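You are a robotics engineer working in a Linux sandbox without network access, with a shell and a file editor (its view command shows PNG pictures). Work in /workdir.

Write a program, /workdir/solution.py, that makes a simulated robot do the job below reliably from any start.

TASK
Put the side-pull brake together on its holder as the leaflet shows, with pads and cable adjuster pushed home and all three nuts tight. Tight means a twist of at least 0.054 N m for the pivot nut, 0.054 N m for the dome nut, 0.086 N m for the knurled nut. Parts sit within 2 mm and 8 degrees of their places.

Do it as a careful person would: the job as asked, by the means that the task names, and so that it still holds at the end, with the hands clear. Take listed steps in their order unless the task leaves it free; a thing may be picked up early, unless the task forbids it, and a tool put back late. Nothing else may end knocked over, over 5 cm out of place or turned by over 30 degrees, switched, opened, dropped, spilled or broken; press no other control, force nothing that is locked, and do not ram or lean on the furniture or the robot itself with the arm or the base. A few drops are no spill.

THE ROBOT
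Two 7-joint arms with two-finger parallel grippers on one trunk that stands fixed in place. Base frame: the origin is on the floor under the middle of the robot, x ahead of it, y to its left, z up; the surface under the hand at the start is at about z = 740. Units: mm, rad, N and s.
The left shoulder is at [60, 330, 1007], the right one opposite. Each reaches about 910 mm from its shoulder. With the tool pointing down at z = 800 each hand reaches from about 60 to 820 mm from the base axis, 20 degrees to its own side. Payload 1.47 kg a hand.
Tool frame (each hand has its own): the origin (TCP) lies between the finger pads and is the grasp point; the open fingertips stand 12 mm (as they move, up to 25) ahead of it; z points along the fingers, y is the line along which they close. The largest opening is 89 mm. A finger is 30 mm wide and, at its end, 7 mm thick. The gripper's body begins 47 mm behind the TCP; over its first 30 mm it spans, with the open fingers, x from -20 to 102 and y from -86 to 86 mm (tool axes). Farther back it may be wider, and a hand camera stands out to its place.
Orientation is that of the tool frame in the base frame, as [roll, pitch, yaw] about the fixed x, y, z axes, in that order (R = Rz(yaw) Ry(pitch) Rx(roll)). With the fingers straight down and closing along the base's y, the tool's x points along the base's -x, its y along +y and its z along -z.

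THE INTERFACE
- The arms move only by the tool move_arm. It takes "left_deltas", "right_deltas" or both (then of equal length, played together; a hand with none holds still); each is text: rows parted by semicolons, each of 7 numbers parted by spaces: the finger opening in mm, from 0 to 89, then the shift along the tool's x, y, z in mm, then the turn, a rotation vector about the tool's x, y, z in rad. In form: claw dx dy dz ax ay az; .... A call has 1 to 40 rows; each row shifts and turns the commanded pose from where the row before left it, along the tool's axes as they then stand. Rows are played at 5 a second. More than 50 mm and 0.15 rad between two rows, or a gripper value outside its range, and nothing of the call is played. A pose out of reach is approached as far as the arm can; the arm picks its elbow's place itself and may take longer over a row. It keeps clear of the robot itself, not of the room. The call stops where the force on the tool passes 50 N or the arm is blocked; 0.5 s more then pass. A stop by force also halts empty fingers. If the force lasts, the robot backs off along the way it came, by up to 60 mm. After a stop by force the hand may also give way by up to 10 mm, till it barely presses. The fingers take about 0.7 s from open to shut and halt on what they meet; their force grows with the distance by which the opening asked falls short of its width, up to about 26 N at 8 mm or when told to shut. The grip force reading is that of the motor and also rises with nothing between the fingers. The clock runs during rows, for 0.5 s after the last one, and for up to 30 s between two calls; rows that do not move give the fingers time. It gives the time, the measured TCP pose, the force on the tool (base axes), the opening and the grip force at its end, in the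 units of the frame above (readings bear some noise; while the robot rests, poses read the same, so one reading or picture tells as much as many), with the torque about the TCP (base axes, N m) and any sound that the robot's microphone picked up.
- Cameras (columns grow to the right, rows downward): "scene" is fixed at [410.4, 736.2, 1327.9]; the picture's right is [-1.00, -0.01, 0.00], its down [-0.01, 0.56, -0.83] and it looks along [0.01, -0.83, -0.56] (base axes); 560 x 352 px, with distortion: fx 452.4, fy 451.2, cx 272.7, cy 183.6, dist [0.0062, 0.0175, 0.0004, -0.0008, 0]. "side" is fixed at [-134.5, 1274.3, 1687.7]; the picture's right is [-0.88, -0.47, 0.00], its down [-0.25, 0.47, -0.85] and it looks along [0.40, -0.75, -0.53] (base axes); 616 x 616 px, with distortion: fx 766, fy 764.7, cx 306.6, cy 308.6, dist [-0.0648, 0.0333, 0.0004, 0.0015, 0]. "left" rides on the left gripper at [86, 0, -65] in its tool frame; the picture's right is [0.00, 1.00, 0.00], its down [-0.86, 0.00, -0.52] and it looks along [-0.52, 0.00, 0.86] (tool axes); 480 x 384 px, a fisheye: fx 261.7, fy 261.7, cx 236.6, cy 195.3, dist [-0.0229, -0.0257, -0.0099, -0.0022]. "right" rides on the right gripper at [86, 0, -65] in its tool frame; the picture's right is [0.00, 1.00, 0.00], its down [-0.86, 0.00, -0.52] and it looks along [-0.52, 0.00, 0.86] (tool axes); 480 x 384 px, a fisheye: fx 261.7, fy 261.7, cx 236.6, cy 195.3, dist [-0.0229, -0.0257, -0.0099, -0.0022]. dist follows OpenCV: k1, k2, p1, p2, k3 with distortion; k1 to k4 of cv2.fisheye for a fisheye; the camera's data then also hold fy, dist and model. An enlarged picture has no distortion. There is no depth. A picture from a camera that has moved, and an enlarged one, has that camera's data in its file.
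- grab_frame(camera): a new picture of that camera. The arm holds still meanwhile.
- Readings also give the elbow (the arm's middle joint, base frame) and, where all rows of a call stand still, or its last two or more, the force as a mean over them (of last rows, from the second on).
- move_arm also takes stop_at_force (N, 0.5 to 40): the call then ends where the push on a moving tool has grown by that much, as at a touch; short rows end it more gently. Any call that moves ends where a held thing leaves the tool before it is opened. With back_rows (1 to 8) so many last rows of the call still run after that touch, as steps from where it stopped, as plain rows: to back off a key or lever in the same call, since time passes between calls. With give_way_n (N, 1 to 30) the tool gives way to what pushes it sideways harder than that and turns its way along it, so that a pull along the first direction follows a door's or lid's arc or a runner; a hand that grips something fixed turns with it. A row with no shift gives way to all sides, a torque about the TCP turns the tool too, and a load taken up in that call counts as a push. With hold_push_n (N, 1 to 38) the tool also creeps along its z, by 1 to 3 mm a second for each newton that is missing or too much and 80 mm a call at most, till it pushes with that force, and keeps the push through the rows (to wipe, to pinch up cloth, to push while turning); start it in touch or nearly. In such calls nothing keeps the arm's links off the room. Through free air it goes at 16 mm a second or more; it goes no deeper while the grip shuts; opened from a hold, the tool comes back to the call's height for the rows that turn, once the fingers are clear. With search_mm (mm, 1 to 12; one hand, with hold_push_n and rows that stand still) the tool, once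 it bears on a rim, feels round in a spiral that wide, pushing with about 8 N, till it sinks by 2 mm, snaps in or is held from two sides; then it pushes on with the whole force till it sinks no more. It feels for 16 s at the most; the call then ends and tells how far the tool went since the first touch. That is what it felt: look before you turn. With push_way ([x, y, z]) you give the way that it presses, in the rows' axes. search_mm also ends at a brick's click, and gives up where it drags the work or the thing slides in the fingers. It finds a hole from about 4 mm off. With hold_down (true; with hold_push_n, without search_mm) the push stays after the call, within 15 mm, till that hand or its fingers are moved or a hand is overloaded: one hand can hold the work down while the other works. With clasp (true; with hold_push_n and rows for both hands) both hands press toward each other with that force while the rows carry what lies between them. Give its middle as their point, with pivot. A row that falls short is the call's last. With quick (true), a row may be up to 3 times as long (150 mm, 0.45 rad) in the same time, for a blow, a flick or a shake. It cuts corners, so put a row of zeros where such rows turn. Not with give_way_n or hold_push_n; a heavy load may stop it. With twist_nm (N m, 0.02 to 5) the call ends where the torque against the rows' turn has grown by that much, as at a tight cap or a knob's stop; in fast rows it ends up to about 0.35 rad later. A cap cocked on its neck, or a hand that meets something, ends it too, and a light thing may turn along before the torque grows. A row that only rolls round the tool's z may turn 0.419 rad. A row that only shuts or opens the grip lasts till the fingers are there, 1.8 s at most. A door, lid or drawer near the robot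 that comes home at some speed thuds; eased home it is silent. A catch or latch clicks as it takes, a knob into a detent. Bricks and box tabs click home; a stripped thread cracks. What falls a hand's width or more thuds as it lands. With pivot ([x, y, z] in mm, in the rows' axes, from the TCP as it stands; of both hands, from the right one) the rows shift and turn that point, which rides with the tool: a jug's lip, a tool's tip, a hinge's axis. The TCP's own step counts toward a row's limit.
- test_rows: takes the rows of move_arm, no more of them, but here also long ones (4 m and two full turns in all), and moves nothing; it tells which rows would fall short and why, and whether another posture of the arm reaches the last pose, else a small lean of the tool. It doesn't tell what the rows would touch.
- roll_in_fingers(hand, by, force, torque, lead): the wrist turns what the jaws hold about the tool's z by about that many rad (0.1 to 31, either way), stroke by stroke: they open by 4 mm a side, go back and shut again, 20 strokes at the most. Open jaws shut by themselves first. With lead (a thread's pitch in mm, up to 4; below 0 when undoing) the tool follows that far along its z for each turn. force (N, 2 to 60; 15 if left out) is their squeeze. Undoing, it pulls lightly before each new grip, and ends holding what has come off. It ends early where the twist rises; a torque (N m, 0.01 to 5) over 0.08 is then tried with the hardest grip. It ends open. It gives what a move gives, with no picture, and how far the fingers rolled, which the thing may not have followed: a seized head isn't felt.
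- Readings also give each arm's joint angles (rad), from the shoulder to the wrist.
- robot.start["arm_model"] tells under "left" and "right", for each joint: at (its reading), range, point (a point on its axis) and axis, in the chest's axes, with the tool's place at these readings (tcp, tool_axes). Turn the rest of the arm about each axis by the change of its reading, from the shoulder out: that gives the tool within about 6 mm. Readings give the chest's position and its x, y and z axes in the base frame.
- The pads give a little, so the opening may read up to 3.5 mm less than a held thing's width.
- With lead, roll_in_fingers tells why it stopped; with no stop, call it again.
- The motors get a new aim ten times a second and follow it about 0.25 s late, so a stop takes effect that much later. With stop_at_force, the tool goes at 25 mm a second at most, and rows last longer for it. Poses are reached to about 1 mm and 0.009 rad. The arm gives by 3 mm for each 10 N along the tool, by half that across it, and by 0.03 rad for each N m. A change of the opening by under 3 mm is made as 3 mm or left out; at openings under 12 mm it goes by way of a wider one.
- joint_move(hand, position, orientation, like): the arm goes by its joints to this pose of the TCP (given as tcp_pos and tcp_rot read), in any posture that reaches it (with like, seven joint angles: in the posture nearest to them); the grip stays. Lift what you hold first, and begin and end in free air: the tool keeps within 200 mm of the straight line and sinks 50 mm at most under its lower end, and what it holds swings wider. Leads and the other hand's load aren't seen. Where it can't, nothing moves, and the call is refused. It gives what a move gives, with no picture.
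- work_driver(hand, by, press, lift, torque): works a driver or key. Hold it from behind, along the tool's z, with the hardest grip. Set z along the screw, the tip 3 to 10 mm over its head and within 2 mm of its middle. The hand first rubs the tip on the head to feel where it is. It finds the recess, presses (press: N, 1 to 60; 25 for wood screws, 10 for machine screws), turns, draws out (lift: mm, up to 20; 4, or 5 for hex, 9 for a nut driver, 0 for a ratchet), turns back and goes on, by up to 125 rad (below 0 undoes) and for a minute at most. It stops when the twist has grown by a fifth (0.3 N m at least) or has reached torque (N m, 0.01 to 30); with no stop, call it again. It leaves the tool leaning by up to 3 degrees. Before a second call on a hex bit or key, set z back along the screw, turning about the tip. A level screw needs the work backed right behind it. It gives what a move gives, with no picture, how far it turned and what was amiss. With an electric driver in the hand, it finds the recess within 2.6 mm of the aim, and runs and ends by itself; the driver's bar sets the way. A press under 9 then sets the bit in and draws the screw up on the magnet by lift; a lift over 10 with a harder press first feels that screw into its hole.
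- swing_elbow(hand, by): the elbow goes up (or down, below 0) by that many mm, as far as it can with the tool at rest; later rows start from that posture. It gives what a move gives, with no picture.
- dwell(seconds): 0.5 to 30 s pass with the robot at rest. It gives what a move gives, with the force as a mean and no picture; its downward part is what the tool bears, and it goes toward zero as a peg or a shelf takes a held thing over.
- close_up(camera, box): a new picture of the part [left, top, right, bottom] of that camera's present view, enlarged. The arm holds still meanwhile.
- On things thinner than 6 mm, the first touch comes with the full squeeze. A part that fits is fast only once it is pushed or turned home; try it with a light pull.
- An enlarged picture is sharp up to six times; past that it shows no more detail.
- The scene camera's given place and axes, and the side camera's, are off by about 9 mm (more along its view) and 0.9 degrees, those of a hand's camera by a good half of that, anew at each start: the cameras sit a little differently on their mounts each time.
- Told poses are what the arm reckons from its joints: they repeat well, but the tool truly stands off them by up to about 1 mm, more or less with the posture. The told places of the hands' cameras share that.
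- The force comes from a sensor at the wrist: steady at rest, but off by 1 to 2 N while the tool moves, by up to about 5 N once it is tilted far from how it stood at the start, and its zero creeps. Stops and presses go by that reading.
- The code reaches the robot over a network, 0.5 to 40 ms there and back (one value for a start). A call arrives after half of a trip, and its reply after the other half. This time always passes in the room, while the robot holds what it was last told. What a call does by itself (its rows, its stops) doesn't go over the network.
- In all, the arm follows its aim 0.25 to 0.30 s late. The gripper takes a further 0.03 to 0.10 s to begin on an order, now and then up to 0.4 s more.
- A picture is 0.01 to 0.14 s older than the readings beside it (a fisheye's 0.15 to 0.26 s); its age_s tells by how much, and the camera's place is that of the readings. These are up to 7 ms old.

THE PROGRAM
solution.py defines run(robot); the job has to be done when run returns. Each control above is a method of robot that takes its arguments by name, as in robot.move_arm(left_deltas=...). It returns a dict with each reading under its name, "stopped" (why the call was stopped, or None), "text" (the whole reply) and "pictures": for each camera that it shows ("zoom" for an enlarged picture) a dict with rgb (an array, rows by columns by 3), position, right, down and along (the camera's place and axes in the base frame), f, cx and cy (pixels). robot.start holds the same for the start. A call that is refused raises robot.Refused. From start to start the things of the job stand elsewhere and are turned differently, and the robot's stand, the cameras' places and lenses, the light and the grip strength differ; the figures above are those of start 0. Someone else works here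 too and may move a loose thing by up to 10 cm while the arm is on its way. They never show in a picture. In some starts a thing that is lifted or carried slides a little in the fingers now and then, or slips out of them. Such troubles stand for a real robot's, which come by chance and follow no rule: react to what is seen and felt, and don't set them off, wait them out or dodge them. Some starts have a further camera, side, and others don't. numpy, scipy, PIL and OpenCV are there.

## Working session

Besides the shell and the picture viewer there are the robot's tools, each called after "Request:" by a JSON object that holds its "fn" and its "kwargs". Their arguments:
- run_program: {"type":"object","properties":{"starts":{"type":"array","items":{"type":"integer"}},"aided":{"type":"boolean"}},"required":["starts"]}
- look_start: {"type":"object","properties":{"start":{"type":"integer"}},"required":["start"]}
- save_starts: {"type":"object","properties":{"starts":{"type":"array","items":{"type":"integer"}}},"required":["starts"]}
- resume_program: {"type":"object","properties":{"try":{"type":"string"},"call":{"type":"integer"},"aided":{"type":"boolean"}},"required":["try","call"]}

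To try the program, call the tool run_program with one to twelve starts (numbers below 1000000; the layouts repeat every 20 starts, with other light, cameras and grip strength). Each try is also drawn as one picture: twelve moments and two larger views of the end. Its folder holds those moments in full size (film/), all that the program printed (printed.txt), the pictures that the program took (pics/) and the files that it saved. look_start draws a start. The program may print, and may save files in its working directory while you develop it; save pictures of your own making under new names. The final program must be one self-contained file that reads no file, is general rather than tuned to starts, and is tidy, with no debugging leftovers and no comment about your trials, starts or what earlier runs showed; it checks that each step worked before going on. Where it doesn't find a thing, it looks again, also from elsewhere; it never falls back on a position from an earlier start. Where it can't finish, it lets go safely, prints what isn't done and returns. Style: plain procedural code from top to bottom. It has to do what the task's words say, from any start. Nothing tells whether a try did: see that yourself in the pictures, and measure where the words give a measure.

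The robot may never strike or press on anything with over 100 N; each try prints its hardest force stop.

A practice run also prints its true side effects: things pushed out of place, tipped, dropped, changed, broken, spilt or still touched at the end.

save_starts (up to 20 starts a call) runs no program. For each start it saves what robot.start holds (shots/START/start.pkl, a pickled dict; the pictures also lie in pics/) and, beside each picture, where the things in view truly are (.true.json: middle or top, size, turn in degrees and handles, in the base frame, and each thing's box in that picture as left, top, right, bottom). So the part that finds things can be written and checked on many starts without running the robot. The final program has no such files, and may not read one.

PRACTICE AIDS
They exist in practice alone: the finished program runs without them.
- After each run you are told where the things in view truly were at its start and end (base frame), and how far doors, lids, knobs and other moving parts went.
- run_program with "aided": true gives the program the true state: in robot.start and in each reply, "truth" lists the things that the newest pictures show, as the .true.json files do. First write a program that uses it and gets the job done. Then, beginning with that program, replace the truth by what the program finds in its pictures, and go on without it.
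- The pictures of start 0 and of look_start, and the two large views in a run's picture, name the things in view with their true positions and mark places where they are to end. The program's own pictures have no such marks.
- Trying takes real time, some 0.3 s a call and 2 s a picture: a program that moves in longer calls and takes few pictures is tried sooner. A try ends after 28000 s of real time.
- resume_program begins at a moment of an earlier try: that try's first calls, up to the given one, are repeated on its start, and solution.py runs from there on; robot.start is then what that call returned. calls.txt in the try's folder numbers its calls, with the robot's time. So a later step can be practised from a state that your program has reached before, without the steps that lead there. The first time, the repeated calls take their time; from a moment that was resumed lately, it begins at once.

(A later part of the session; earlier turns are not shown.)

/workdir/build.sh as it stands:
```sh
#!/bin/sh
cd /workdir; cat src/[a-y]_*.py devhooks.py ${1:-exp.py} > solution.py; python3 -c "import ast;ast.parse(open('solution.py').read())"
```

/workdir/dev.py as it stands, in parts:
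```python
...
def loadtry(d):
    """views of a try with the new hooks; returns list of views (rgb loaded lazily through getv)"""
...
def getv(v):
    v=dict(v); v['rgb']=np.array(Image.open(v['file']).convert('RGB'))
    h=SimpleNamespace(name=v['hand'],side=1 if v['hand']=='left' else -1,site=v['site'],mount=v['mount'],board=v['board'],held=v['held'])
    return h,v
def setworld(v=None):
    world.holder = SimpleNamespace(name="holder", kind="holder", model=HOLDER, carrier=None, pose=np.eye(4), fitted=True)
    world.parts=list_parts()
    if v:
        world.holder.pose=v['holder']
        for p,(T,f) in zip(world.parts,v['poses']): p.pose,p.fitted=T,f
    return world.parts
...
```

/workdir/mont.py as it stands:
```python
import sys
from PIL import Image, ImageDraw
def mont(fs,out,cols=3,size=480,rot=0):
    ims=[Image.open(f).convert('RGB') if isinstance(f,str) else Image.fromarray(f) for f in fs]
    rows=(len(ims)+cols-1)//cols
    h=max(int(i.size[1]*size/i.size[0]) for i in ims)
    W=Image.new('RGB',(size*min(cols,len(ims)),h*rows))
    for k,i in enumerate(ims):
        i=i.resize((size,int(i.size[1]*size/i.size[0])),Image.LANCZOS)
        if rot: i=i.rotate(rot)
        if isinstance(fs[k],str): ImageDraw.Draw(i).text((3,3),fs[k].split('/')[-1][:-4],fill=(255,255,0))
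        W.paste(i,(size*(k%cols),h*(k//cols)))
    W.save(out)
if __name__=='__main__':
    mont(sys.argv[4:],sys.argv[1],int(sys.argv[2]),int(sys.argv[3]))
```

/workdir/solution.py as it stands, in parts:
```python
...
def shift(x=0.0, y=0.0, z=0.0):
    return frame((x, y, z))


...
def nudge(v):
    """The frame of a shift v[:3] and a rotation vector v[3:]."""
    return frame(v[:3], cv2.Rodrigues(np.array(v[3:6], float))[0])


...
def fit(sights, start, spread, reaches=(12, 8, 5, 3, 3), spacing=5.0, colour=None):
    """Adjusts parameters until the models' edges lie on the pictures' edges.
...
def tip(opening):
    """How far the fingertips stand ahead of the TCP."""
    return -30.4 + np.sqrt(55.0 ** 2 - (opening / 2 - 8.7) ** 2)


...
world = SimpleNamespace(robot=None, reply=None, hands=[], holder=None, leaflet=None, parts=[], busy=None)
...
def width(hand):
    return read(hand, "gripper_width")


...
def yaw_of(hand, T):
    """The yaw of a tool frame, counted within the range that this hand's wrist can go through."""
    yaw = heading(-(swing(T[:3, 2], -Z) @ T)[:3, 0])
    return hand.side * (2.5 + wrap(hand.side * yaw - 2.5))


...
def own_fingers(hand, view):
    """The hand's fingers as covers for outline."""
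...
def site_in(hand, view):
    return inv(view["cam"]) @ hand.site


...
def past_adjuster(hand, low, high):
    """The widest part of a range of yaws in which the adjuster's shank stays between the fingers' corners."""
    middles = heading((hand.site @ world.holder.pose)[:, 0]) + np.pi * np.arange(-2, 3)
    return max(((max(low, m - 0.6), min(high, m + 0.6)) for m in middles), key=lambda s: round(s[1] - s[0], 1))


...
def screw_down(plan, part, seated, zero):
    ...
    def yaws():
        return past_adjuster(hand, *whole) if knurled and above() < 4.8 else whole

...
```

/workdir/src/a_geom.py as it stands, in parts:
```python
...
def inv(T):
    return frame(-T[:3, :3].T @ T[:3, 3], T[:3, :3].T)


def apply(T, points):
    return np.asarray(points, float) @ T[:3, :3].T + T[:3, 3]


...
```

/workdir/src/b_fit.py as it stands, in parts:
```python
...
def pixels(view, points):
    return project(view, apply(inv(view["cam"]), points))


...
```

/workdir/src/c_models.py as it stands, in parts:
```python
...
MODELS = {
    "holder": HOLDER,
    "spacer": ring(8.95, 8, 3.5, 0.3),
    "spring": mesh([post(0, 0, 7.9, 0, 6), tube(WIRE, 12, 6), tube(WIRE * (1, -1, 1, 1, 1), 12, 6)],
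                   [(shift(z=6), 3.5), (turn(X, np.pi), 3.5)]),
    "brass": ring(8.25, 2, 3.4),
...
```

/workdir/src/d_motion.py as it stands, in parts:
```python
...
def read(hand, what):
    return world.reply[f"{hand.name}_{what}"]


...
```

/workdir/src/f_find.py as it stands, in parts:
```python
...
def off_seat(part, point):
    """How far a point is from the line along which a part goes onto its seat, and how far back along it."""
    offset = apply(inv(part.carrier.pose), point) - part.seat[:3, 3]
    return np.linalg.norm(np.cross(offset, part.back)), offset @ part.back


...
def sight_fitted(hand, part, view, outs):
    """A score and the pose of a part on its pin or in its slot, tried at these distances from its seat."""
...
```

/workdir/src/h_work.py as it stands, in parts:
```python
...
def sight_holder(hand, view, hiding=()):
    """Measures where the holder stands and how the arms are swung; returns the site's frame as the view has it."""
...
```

View /workdir/pics/a.png

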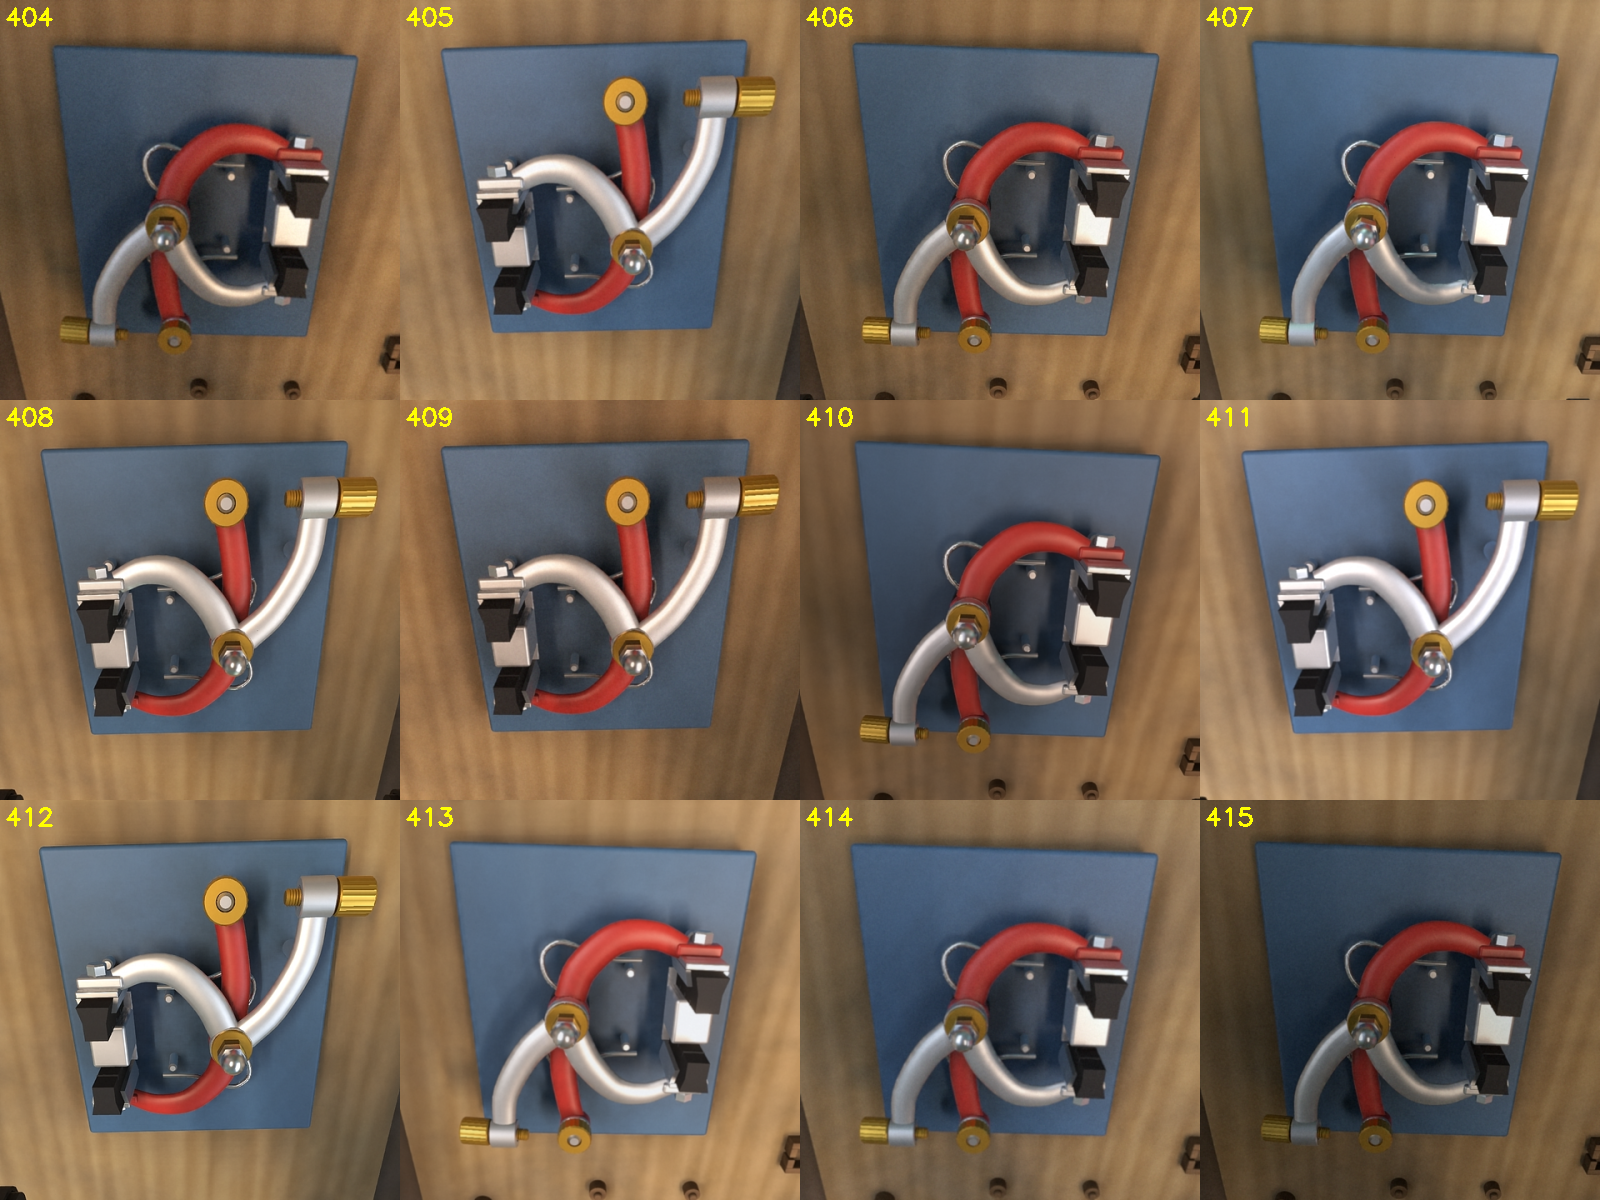

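```bash
cd /workdir
python3 - <<'E'
import glob,cv2,numpy as np
rows=[]
for s in (406,407,414):
    f=sorted(glob.glob(f'runs/047_start{s}/pics/*zoom*.png'))[-8:]
    ims=[]
    for g in f:
        im=cv2.resize(cv2.imread(g),(240,240),interpolation=cv2.INTER_AREA); cv2.putText(im,f"{s} {g.split('/')[-1][:3]}",(5,18),0,0.55,(0,255,255),2); ims.append(im)
    rows.append(np.hstack(ims))
cv2.imwrite('pics/a.png',np.vstack(rows))
E
grep -h -E "seat cable adjuster|TIGHT knurled|PLAN.*knurled" runs/045_start*/log.txt | cut -c1-170
```

```text
893 seat cable adjuster 0.7 [-0.15 -0.42 -0.48] [-0.   1.5 -0.3] 78
934 PLAN fitting_plans knurled nut right 2.6 24 [ 0.   0.  26.8] yaws -0.23 -1.56 leans [0. 0.] z 42.0 unreachable 0
1492 PLAN fitting_plans knurled nut right 3.4 24 [ 0.   0.  26.8] yaws -0.51 -1.6 leans [0. 0.] z 42.0 unreachable 0
1534 TIGHT knurled nut 0.12 turns 0.4 1.0
1544 seat cable adjuster 0.66 [ 2.54 -0.17  0.  ] [-0.   0.4 -0.2] 88
1582 seat cable adjuster 0.69 [ 0.65 -0.51  0.41] [-0.   1.6  0.6] 91
1586 seat cable adjuster 0.68 [-0.31 -0.22 -0.04] [-0.   0.5  0.2] 92
876 seat cable adjuster 0.75 [ 0.36 -0.54 -0.41] [-0.  -0.6 -1.5] 82
913 PLAN fitting_plans knurled nut left 2.4 24 [ 0.   0.  26.8] yaws 0.32 2.89 leans [0. 0.] z 42.0 unreachable 0
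1379 TIGHT knurled nut 0.1 turns 8.18 0
1388 seat cable adjuster 0.7 [ 3.19 -0.2  -0.26] [-0.1  2.2 -0.3] 89
1428 seat cable adjuster 0.74 [-0.03 -0.57 -0.48] [-0.   0.1 -1.1] 92
1430 seat cable adjuster 0.74 [-0.27 -0.23 -0.22] [-0.   1.2 -0.3] 93
839 seat cable adjuster 0.75 [ 0.16 -0.15 -0.2 ] [-0.   0.1 -0.9] 79
877 PLAN fitting_plans knurled nut right 2.6 24 [ 0.   0.  26.8] yaws -2.15 -1.55 leans [0. 0.] z 42.0 unreachable 0
1147 TIGHT knurled nut 0.1 turns 7.0 0
1156 seat cable adjuster 0.64 [ 2.42  0.14 -0.09] [-0.   1.7  0.6] 86
1200 seat cable adjuster 0.75 [ 0.56 -0.71 -0.49] [-0.   0.4 -1.2] 89
1202 seat cable adjuster 0.75 [-0.1  -0.06 -0.07] [-0.   0.5 -0.2] 90
880 seat cable adjuster 0.75 [ 0.4  -0.56 -0.38] [-0.   0.5 -1.5] 81
922 PLAN fitting_plans knurled nut right 2.7 24 [ 0.   0.  26.8] yaws -1.24 -1.56 leans [0. 0.] z 42.0 unreachable 0
1164 TIGHT knurled nut 0.1 turns 6.79 0
1174 seat cable adjuster 0.67 [ 1.19 -0.18 -0.06] [ 0.  -0.2 -0.3] 88
1213 seat cable adjuster 0.7 [ 0.8  -0.18  0.06] [-0.   1.   0.9] 91
1217 seat cable adjuster 0.69 [-0.35 -0.1  -0.05] [-0.   0.4  0.2] 92
823 seat cable adjuster 0.71 [-0.05 -0.8  -0.61] [-0.   0.6 -1.1] 75
861 PLAN fitting_plans knurled nut right 2.6 24 [ 0.   0.  26.8] yaws -1.31 -1.56 leans [0. 0.] z 42.0 unreachable 0
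1036 TIGHT knurled nut 0.11 turns 6.28 0
1045 seat cable adjuster 0.73 [ 0.22 -0.11 -0.06] [ 0.  -1.3 -0.1] 82
983 seat cable adjuster 0.74 [ 0.88 -0.85 -0.61] [-0.   0.6 -1.4] 90
1016 PLAN fitting_plans knurled nut left 0.5 24 [ 0.   0.  26.8] yaws 0.3 2.63 leans [0. 0.] z 42.0 unreachable 0
1279 TIGHT knurled nut 0.1 turns 6.88 0
1288 seat cable adjuster 0.71 [ 0.57 -0.1  -0.21] [-0.   1.9 -0.5] 97
1306 seat cable adjuster 0.72 [ 0.1  -0.22 -0.25] [-0.   2.3 -0.3] 98
910 seat cable adjuster 0.73 [ 0.43 -0.51 -0.43] [-0.   1.4 -0.5] 83
969 PLAN fitting_plans knurled nut right 2.6 24 [ 0.   0.  26.8] yaws -2.04 -1.56 leans [0. 0.] z 42.0 unreachable 0
1216 TIGHT knurled nut 0.1 turns 6.8 0
1226 seat cable adjuster 0.67 [-0.17  0.03  0.01] [ 0.  -0.4  0.6] 90
910 seat cable adjuster 0.73 [ 0.16 -0.08 -0.23] [ 0.  -0.1 -0.6] 81
943 PLAN fitting_plans knurled nut left 2.4 24 [ 0.   0.  26.8] yaws 0.32 2.89 leans [0. 0.] z 42.0 unreachable 0
1391 TIGHT knurled nut 0.09 turns 8.29 0
1400 seat cable adjuster 0.71 [ 1.01 -0.07 -0.12] [-0.   0.2 -0.1] 88
926 seat cable adjuster 0.75 [ 0.57 -1.02 -0.68] [-0.   0.1 -1.8] 78
968 PLAN fitting_plans knurled nut right 2.7 24 [ 0.   0.  26.8] yaws -1.12 -1.55 leans [0. 0.] z 42.0 unreachable 0
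1136 TIGHT knurled nut 0.12 turns 6.16 0
1145 seat cable adjuster 0.65 [ 2.12 -0.36 -0.06] [ 0.  -0.5 -0.3] 85
1185 seat cable adjuster 0.7 [ 0.66 -0.22  0.03] [-0.   1.7  0.3] 88
1188 seat cable adjuster 0.7 [-0.28 -0.17 -0.05] [-0.   0.4  0.1] 89
818 seat cable adjuster 0.74 [ 0.21 -0.31 -0.27] [-0.   0.2 -1.1] 81
850 PLAN fitting_plans knurled nut left 2.3 24 [ 0.   0.  26.8] yaws 0.21 2.88 leans [0. 0.] z 42.0 unreachable 0
1053 TIGHT knurled nut 0.11 turns 6.56 0
1062 seat cable adjuster 0.69 [ 1.04 -0.26 -0.32] [-0.   1.9 -0.5] 88
888 seat cable adjuster 0.72 [ 0.28 -0.72 -0.52] [ 0.   1.  -0.4] 87
923 PLAN fitting_plans knurled nut left 2.3 24 [ 0.   0.  26.8] yaws 2.55 2.9 leans [0. 0.] z 42.0 unreachable 0
1086 TIGHT knurled nut 0.12 turns 6.29 0
1095 seat cable adjuster 0.7 [ 1.59 -0.35 -0.37] [ 0.   2.4 -0.4] 94
1133 seat cable adjuster 0.73 [ 0.15 -0.71 -0.52] [-0.   1.2 -0.6] 97
1136 seat cable adjuster 0.74 [-0.26 -0.42 -0.35] [ 0.   1.2 -0.4] 98
```

View /workdir/pics/a.png

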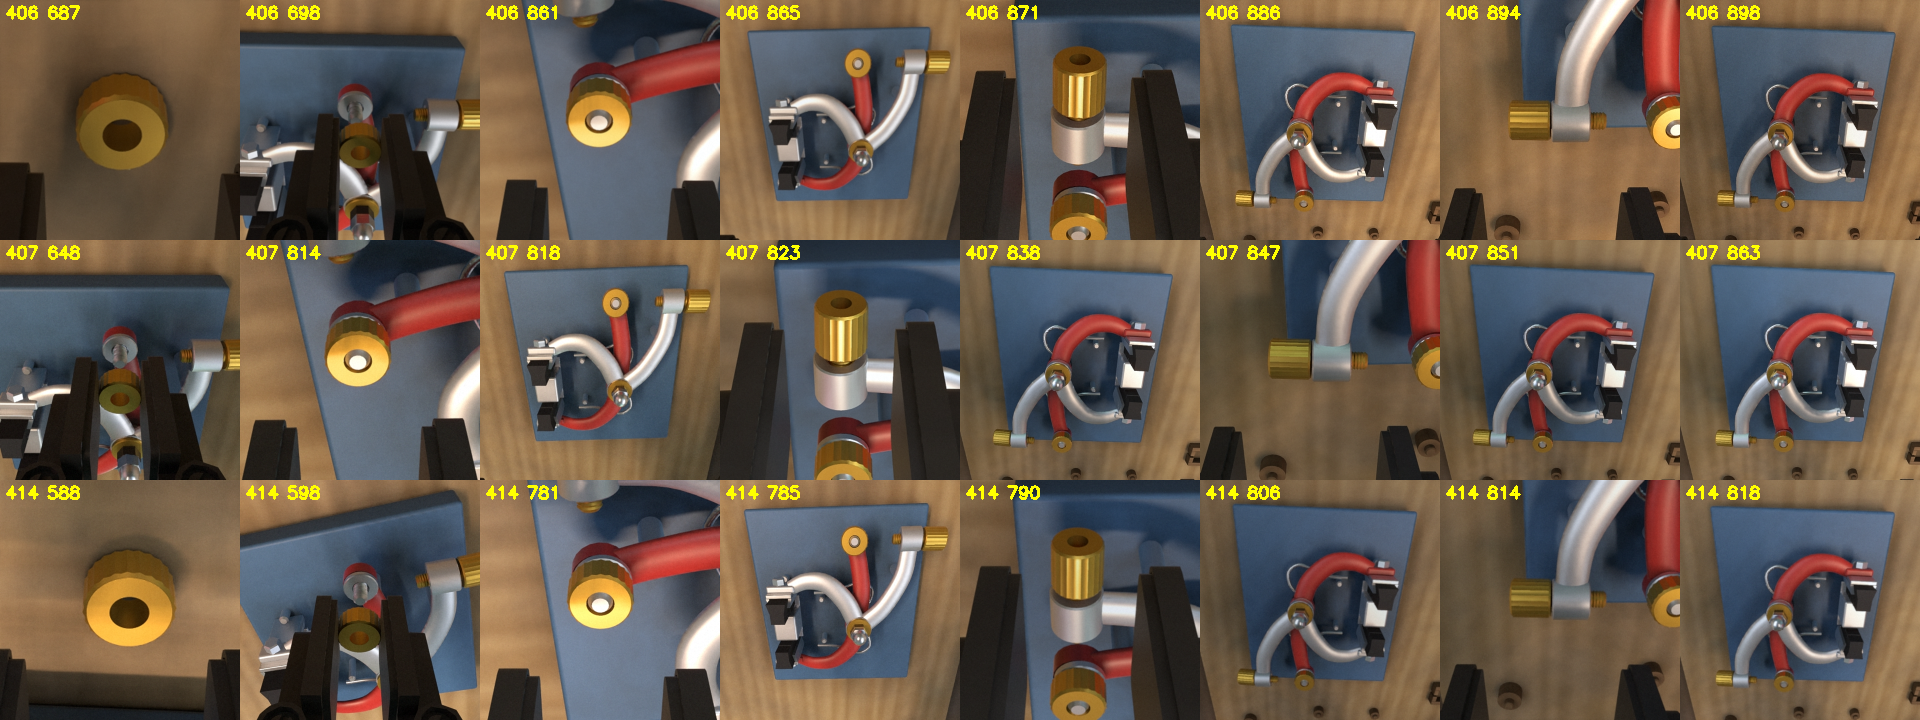

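```bash
cd /workdir && sed -n 40,200p dev.py; cat exp_old.py | head -80; ls runs/046_start0 runs/045_start301 | head -60
```

```text
            pts,uv,nr,rim,(ei,sh)=outline(view,M[key],T,covers,spacing)
            off,cl=find_edges(view,uv,nr,reach) if len(uv) else (np.zeros(0),np.zeros(0))
            found.append((ei,sh,nr,(uv*nr).sum(1)+off,cl))
        cl=np.concatenate([f[4] for f in found])
        def misses(x,M=None):
            M=M or build(un(x[:n])); o=[]
            for (view,key,T,_),(ei,sh,nr,t,_) in zip(sights(x[n:]),found):
                e=M[key]['edges'][ei]; o.append((project(view,apply(T,e[:,0]+(e[:,1]-e[:,0])*sh[:,None]))*nr).sum(1)-t)
            return np.concatenate(o)
        m=misses(x,M)
        J=np.stack([(misses(x+1e-4*sp*d,M if i>=n else None)-m)*1e4 if sp[i]>1e-5 else 0*m for i,d in enumerate(np.eye(len(x)))],1)
        st=np.zeros(len(x))
        for w in (0.6*reach,0.4*reach,0.25*reach,0.25*reach):
            W=0.1*cl/(1+((m+J@st)/w)**2)**2
            st=-np.linalg.solve((J.T*W)@J+np.eye(len(x)),(J.T*W)@m+(x-x0)/np.maximum(sp,1e-9))
        x=x+st*sp; r=m+J@st
        if verbose: print(reach,'quality %.3f'%np.mean(cl*np.exp(-.5*(r/1.2)**2)),'med %.2f'%np.median(np.abs(r[cl>.5])),len(r))
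    return un(x[:n]),x[n:]
def show(p):
    for k,v in p.items(): print(k,'=',np.round(v,2).tolist())
def rect(view,T,half,n=480,grid=2):
    g=(np.arange(n)+.5)/n*2*half-half; xx,yy=np.meshgrid(g,-g)
    uv=project(view,apply(T,np.stack([xx,yy,0*xx],-1))).astype(np.float32)
    im=cv2.remap(view['rgb'],uv,None,cv2.INTER_CUBIC)
    if grid:
      for a in np.arange(-(half//grid)*grid,half,grid):
        for b in np.arange(-(half//grid)*grid,half,grid):
            i=int((half-b)/2/half*n); j=int((a+half)/2/half*n)
            im[i:i+2,j:j+2]=(255,0,255) if a==0 or b==0 else (0,255,0)
    return im
def loadrun(d):
    D=pickle.load(open(d+'/views.pkl','rb'))
    for v in D['views']: v['rgb']=cv2.imdecode(v.pop('jpg'),1)
    return D['views'],D['extra']
def loadtry(d):
    """views of a try with the new hooks; returns list of views (rgb loaded lazily through getv)"""
    V=[]; f=open(d+'/views.pk','rb')
    while True:
        try: V.append(pickle.load(f))
        except EOFError: break
    F=sorted(glob.glob(d+'/pics/*_zoom.png'),key=lambda s:int(s.split('/')[-1].split('_')[0]))
    for v,p in zip(V,F): v['file']=p
    assert len(V)==len(F),(len(V),len(F))
    return V
def getv(v):
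    v=dict(v); v['rgb']=np.array(Image.open(v['file']).convert('RGB'))
    h=SimpleNamespace(name=v['hand'],side=1 if v['hand']=='left' else -1,site=v['site'],mount=v['mount'],board=v['board'],held=v['held'])
    return h,v
def setworld(v=None):
    world.holder = SimpleNamespace(name="holder", kind="holder", model=HOLDER, carrier=None, pose=np.eye(4), fitted=True)
    world.parts=list_parts()
    if v:
        world.holder.pose=v['holder']
        for p,(T,f) in zip(world.parts,v['poses']): p.pose,p.fitted=T,f
    return world.parts
def loadstate(f):
    d=pickle.load(open(sorted(glob.glob(f))[0],'rb'))
    world.hands,world.parts,world.busy,world.holder,world.leaflet=d['hands'],d['parts'],d['busy'],d['holder'],d.get('leaflet')
    for p in world.parts+[world.holder]: p.model=MODELS[p.kind]
    return world.parts
def sheet(d,idx,out='pics/a.png',cols=4,size=400):
    V=loadtry(d); ims=[]
    for i in idx:
        im=np.array(Image.open(V[i]['file']).convert('RGB').resize((size,size),Image.LANCZOS)); cv2.putText(im,str(i),(4,16),0,0.55,(255,255,0),2); ims.append(im)
    mont(ims,out,cols,size)
def experiment(plan,part,seated,way,zero):
    if part.kind not in PUSHED: return
    hand=plan.hand
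    if part.kind=='adjuster':
        sight_fitted(hand,part,look(hand,apply(hand.site,part.last),35),[0])
        if int(_os.getcwd().split('start')[-1].split('/')[0] if 'start' in _os.getcwd() else round(world.reply['clock']))%2:
            site=look_over(hand)
            goal=min((site@part.carrier.pose@grip_frame((36.5,75.7,2.8),y,25,4) for y in (90,270)),key=lambda T:awkwardness(hand,T))
            hand.opening=36.0
            move(hand,*route(hand,hand.aim,raised(goal,16)))
            t=approach(hand,goal,1.5,3); note('SQUEEZE reach',t,(inv(goal)@tool(hand))[:3,3].round(1))
            if not t:
                set_fingers(hand,0); play(hand,[hand.aim]*3); note('SQUEEZE',width(hand),read(hand,'grasp_force'),force(hand),snd())
                look(hand,apply(hand.site,part.last),30)
                set_fingers(hand,36)
            move(hand,raised(hand.aim,30),step=10)
            seated=look_over(hand)@seat_of(part)@plan.grip
    hand.opening=plan.opening
    move(hand,*(route(hand,hand.aim,raised(seated,16)) if part.kind=='adjuster' else [raised(seated,14)]))
    approach(hand,seated,2,4)
    set_fingers(hand,0); zero=force(hand)
    note('FAST',part.name,holds_fast(hand,way,zero),width(hand))
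    press(hand,way,4,zero)
    let_go(hand)
runs/045_start301:
calls.txt
film
film.png
log.txt
pics
printed.txt
solution.py
state_00_148.0.pkl
state_01_192.5.pkl
state_02_229.3.pkl
state_03_268.6.pkl
state_04_306.9.pkl
state_05_345.5.pkl
state_06_387.2.pkl
state_07_420.6.pkl
state_08_554.9.pkl
state_09_729.0.pkl
state_10_781.8.pkl
state_11_1543.9.pkl
state_11_837.1.pkl
state_12_893.4.pkl
state_13_1490.7.pkl
state_13_928.8.pkl
state_end_1589.7.pkl
views.pk

runs/046_start0:
calls.txt
film
film.png
log.txt
pics
printed.txt
solution.py
state_end_266.8.pkl
views.pk
```

```bash
cd /workdir && cat > t33.py <<'E'
exec(open('dev.py').read())
def note(*a): pass
for d in sorted(glob.glob(sys.argv[1])):
    V=loadtry(d); out=[]
    for v0 in V:
        if not v0['poses'][11][1]: continue
        h,v=getv(v0); P=setworld(v); adj=P[11]
        uv=pixels(v,apply(h.site,apply(adj.pose,[(13,0,0),(-17,0,0)])))
        if (uv<0).any() or (uv>v['rgb'].shape[0]).any(): continue
        try: sight_holder(h,v,[(MODELS['knurled'],inv(h.mount)@h.held)] if h.held is not None else ())
        except Trouble: continue
        sc,T=sight_fitted(h,adj,v,(0,1.5,3))
        out.append('%d:%s %.1f(%.2f)'%(v['clock'],h.name[0],off_seat(adj,T[:3,3])[1],sc))
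    print(d[-3:],' '.join(out))
E
python3 t33.py 'runs/045_start*' 2>&1 | tail -14; sed -n '/PLAN fitting_plans knurled/,$p' runs/045_start316/log.txt | cut -c1-150 | grep -v -E "^[0-9]+ (advance|hover|reached|closed)" | head -70
```

```text
301 916:l 0.0(0.72) 1490:r 2.3(0.68) 1543:r 2.5(0.66) 1586:r -0.3(0.68)
302 1388:l 3.0(0.71) 1430:l -0.1(0.74)
305 1155:r 2.8(0.65) 1202:l 0.1(0.75)
308 1173:r 1.1(0.67) 1217:r -0.3(0.69)
309 1045:r 0.2(0.74)
310 1287:l 0.5(0.71) 1306:l 0.1(0.72)
311 
312 1225:r -0.2(0.67)
315 1400:l 1.0(0.71)
316 1145:r 2.1(0.65) 1188:r -0.3(0.70)
317 1062:l 1.0(0.70)
318 1094:l 1.5(0.70) 1136:l -0.3(0.74)
968 PLAN fitting_plans knurled nut right 2.7 24 [ 0.   0.  26.8] yaws -1.12 -1.55 leans [0. 0.] z 42.0 unreachable 0
985 held knurled nut [ 0.13 -0.   -0.  ] [-0.   0.   0.1] 0.84 83
985 holder [ 0.21 -0.47 -0.11] 0.65 at [ 0.  -0.7] -0.1 arms [(0.6, array([ 0.3, -0.4])), (-0.1, array([-0.1, -0. ]))]
987 above [-0.17 -0.25 -3.64]
991 entry [-0.27 -0.15  2.96] [ 0.3 -0.3  2.8]
991 range -4.6 -0.1
993 stroke False 0.0 5.6 [-0.3 -0.3  3.1] 0.01 16.0 
1001 stroke False 3.0 5.1 [ 0.6 -0.5  0.4] 0.02 16.0 
1006 stroke False 7.5 4.4 [0.3 0.  0.2] 0.0 16.0 
1010 stroke False 8.7 4.2 [ 2.6 -0.5  0.3] 0.01 16.0 
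1014 stroke False 9.9 4.0 [0.3 0.2 0.2] 0.0 15.6 
1019 stroke False 11.1 3.8 [ 0.2 -0.3  0.6] -0.01 16.0 
1023 stroke False 12.2 3.7 [0.3 0.5 0.3] 0.0 15.6 
1027 stroke True 13.4 3.5 [-0.3 -0.4  1.2] -0.02 15.6 stopped in row 5 (right hand): the torque grew by the amount asked; th
1032   wrench [-0.02  0.    0.    0.01  0.01  0.  ] 0.172 15.6
1036 stroke False 14.3 3.3 [ 0.1 -1.1  0.6] 0.02 15.6 
1040 stroke False 15.5 3.1 [-0.2 -2.7  1. ] 0.01 15.6 
1044 stroke False 16.7 3.0 [ 0.6 -0.6  0.2] 0.01 15.6 
1048 stroke False 17.8 2.8 [ 0.9 -0.4  0.1] 0.0 15.6 
1053 stroke False 19.0 2.6 [ 1.4 -2.8  1.2] 0.01 16.0 
1057 stroke False 20.2 2.4 [ 0.4 -0.5  0. ] -0.01 15.6 
1061 stroke False 21.4 2.2 [0.2 0.2 0.4] 0.0 16.0 
1066 stroke False 22.6 2.0 [ 0.1 -0.1  0.2] 0.0 16.0 
1070 stroke False 23.8 1.8 [-0.1  0.  -0.1] 0.0 16.0 
1074 stroke False 25.0 1.6 [ 0.3 -0.8  0.7] 0.0 16.0 
1079 stroke False 26.1 1.4 [ 0.4 -1.   0.4] -0.02 16.0 
1084 stroke False 27.3 1.3 [-0.9 -2.4  1.2] -0.02 16.0 
1088 stroke False 28.5 1.1 [ 0.5 -0.8  0.8] -0.02 16.0 
1092 stroke False 29.7 0.9 [-0.5 -2.7  1.6] -0.01 16.0 
1096 stroke False 30.9 0.7 [ 1.1 -3.   1.4] 0.01 16.0 
1100 stroke False 32.1 0.5 [ 0.1 -0.5  0.5] -0.01 16.0 
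1105 stroke False 33.3 0.3 [ 0.9 -1.2  0.6] 0.0 16.0 
1109 stroke False 34.4 0.1 [ 0.4 -2.2  1.3] 0.02 16.0 
1113 stroke False 35.6 0 [ 0.  -2.7  1.6] -0.01 16.0 
1117 stroke False 36.8 0 [1.8 0.1 0.6] 0.08 15.6 
1119   wrench [0.08 0.09 0.08] 0.172 16.0
1122 stroke False 38.0 0 [-0.1 -0.9  0.1] 0.0 15.6 
1136   wrench [0.   0.1  0.15 0.12 0.12 0.11 0.11 0.09 0.08 0.05 0.07 0.04 0.08 0.09 0.11] 0.172 16.0
1136 TIGHT knurled nut 0.12 turns 6.16 0
1140 seat knurled nut 0.7 [ 0.69  0.73 -0.66] [-0.2 -0.3 -2.7] 84
1140 DONE knurled nut
1145 holder [-0.25  0.78 -0.02] 0.71 at [-0.2  0.1] -0.2 arms [(-1.1, array([ 0.3, -0.4])), (-0.4, array([-0.1, -0.1]))]
1145 seat cable adjuster 0.65 [ 2.12 -0.36 -0.06] [ 0.  -0.5 -0.3] 85
1145 brake [-0.6   0.21]
1145 REAL 4433 cpu 92
1145 PLAN fitting_plans cable adjuster right 6.4 21 [17.2  0.  22.1] yaws -3.16 -3.15 leans [1. 0.] z 44.8 unreachable 0
1169 holder [ 0.1   0.19 -0.02] 0.72 at [-0.1  0.2] -0.1 arms [(-1.3, array([ 0.2, -0.4])), (-0.2, array([-0.1, -0.2]))]
1181   pinch 0 24.8 [-0.3  0.3 -0.1] [ 1.  -0.3  1.3]
1182   pinch 0 24.8 [-0.3  0.3 -0.1] [ 1.2 -0.1  1.2]
1184   pinch 38 38.0 [-0.3  0.3 -0.2] [0.2 0.3 0.2]
1185 seat cable adjuster 0.7 [ 0.66 -0.22  0.03] [-0.   1.7  0.3] 88
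1185 DONE cable adjuster
1188 holder [-0.15  0.1   0.13] 0.71 at [-0.3  0.3] -0.3 arms [(-1.3, array([ 0.2, -0.4])), (-0.9, array([-0.1, -0.2]))]
1188 seat cable adjuster 0.7 [-0.28 -0.17 -0.05] [-0.   0.4  0.1] 89
1188 brake [-0.8   0.62]
1192 REAL 4560 cpu 94
```

```bash
cd /workdir && cat > exp.py <<'E'
LIMIT[:]=[2600,10000]
VAR=[4.8,0.6]
def gap_now(hand,tag):
    adj=world.parts[11]; arm=adj.carrier
    view=look(hand,apply(hand.site,apply(adj.pose,(-6,0,0))),34)
    def sights(q):
        A=shift(*q[:3])@arm.pose; C=site_in(hand,view)
        B=A@shift(q[3])@adj.seat@nudge([0,q[4],q[5],0,q[6],q[7]])
        f=own_fingers(hand,view)
        return [(view,arm.model,C@A,f+[(adj.model,C@B)]),(view,adj.model,C@B,f+[(arm.model,C@A)])]
    try:
        q,qu=max((fit(sights,[0,0,0,o,0,0,0,0],[1.5,1.5,0.5,1.5,0.3,0.3,0.04,0.03],(14,10,7,5,3,3),4) for o in (0,2)),key=lambda t:t[1])
        note('GAP',tag,round(q[3],2),'arm',q[:3].round(1),'pitch',round(np.degrees(q[6]),1),'q',round(qu,2),'yaw',round(yaw_of(hand,hand.aim),2),'tipz',round((inv(hand.site)@tool(hand))[2,3]-tip(width(hand)),1),view['n'])
    except Exception as e: note('GAP',tag,'failed',repr(e))
_cg=check_grip
def check_grip(plan,part):
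    _cg(plan,part)
    if part.kind=='knurled' and plan.hand.held is None and plan.hand.cargo is part: gap_now(plan.hand,'stroke')
_ap2=add_part
def add_part(part):
    _ap2(part)
    if part.kind=='adjuster' and not world.parts[12].fitted:
        gap_now(world.busy,'fitted')
        for _ in range(2):
            world.reply=world.robot.dwell(seconds=30); gap_now(world.busy,'idle')
_as=assemble
def assemble():
    if _os.urandom(1)[0]%2: VAR[:]=[5.4,0.48]
    note('VARIANT',VAR); _as()
E
./build.sh && sed -i 's/above() < 4.8/above() < VAR[0]/; s/max(low, m - 0.6), min(high, m + 0.6)/max(low, m - VAR[1]), min(high, m + VAR[1])/' solution.py && grep -n "VAR\[" solution.py && cat > t34.py <<'E'
exec(open('dev.py').read())
import os as _os
def note(*a): print(*a)
LIMIT=[0,0]
exec(open('exp.py').read())
V=loadtry('runs/045_start316')
for n in (85,88,89):
    h,v=getv(V[n]); setworld(v); h.aim=v['tool']
    look=lambda *a:v
    tool=lambda h:v['tool']; width=lambda h:v['opening']
    gap_now(h,n)
E
python3 t34.py
```

```text
1790:    return max(((max(low, m - VAR[1]), min(high, m + VAR[1])) for m in middles), key=lambda s: round(s[1] - s[0], 1))
1833:        return past_adjuster(hand, *whole) if knurled and above() < VAR[0] else whole
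2127:    if _os.urandom(1)[0]%2: VAR[:]=[5.4,0.48]
GAP 85 2.31 arm [-0.1  0.2 -0.1] pitch 0.0 q 0.56 yaw -1.6 tipz 138.8 85Traceback (most recent call last):
  File "/workdir/t34.py", line 11, in <module>
    gap_now(h,n)
    ~~~~~~~^^^^^
  File "<string>", line 5, in gap_now
  File "/workdir/src/a_geom.py", line 47, in apply
    return np.asarray(points, float) @ T[:3, :3].T + T[:3, 3]
                                       ~^^^^^^^^
TypeError: 'NoneType' object is not subscriptable
```

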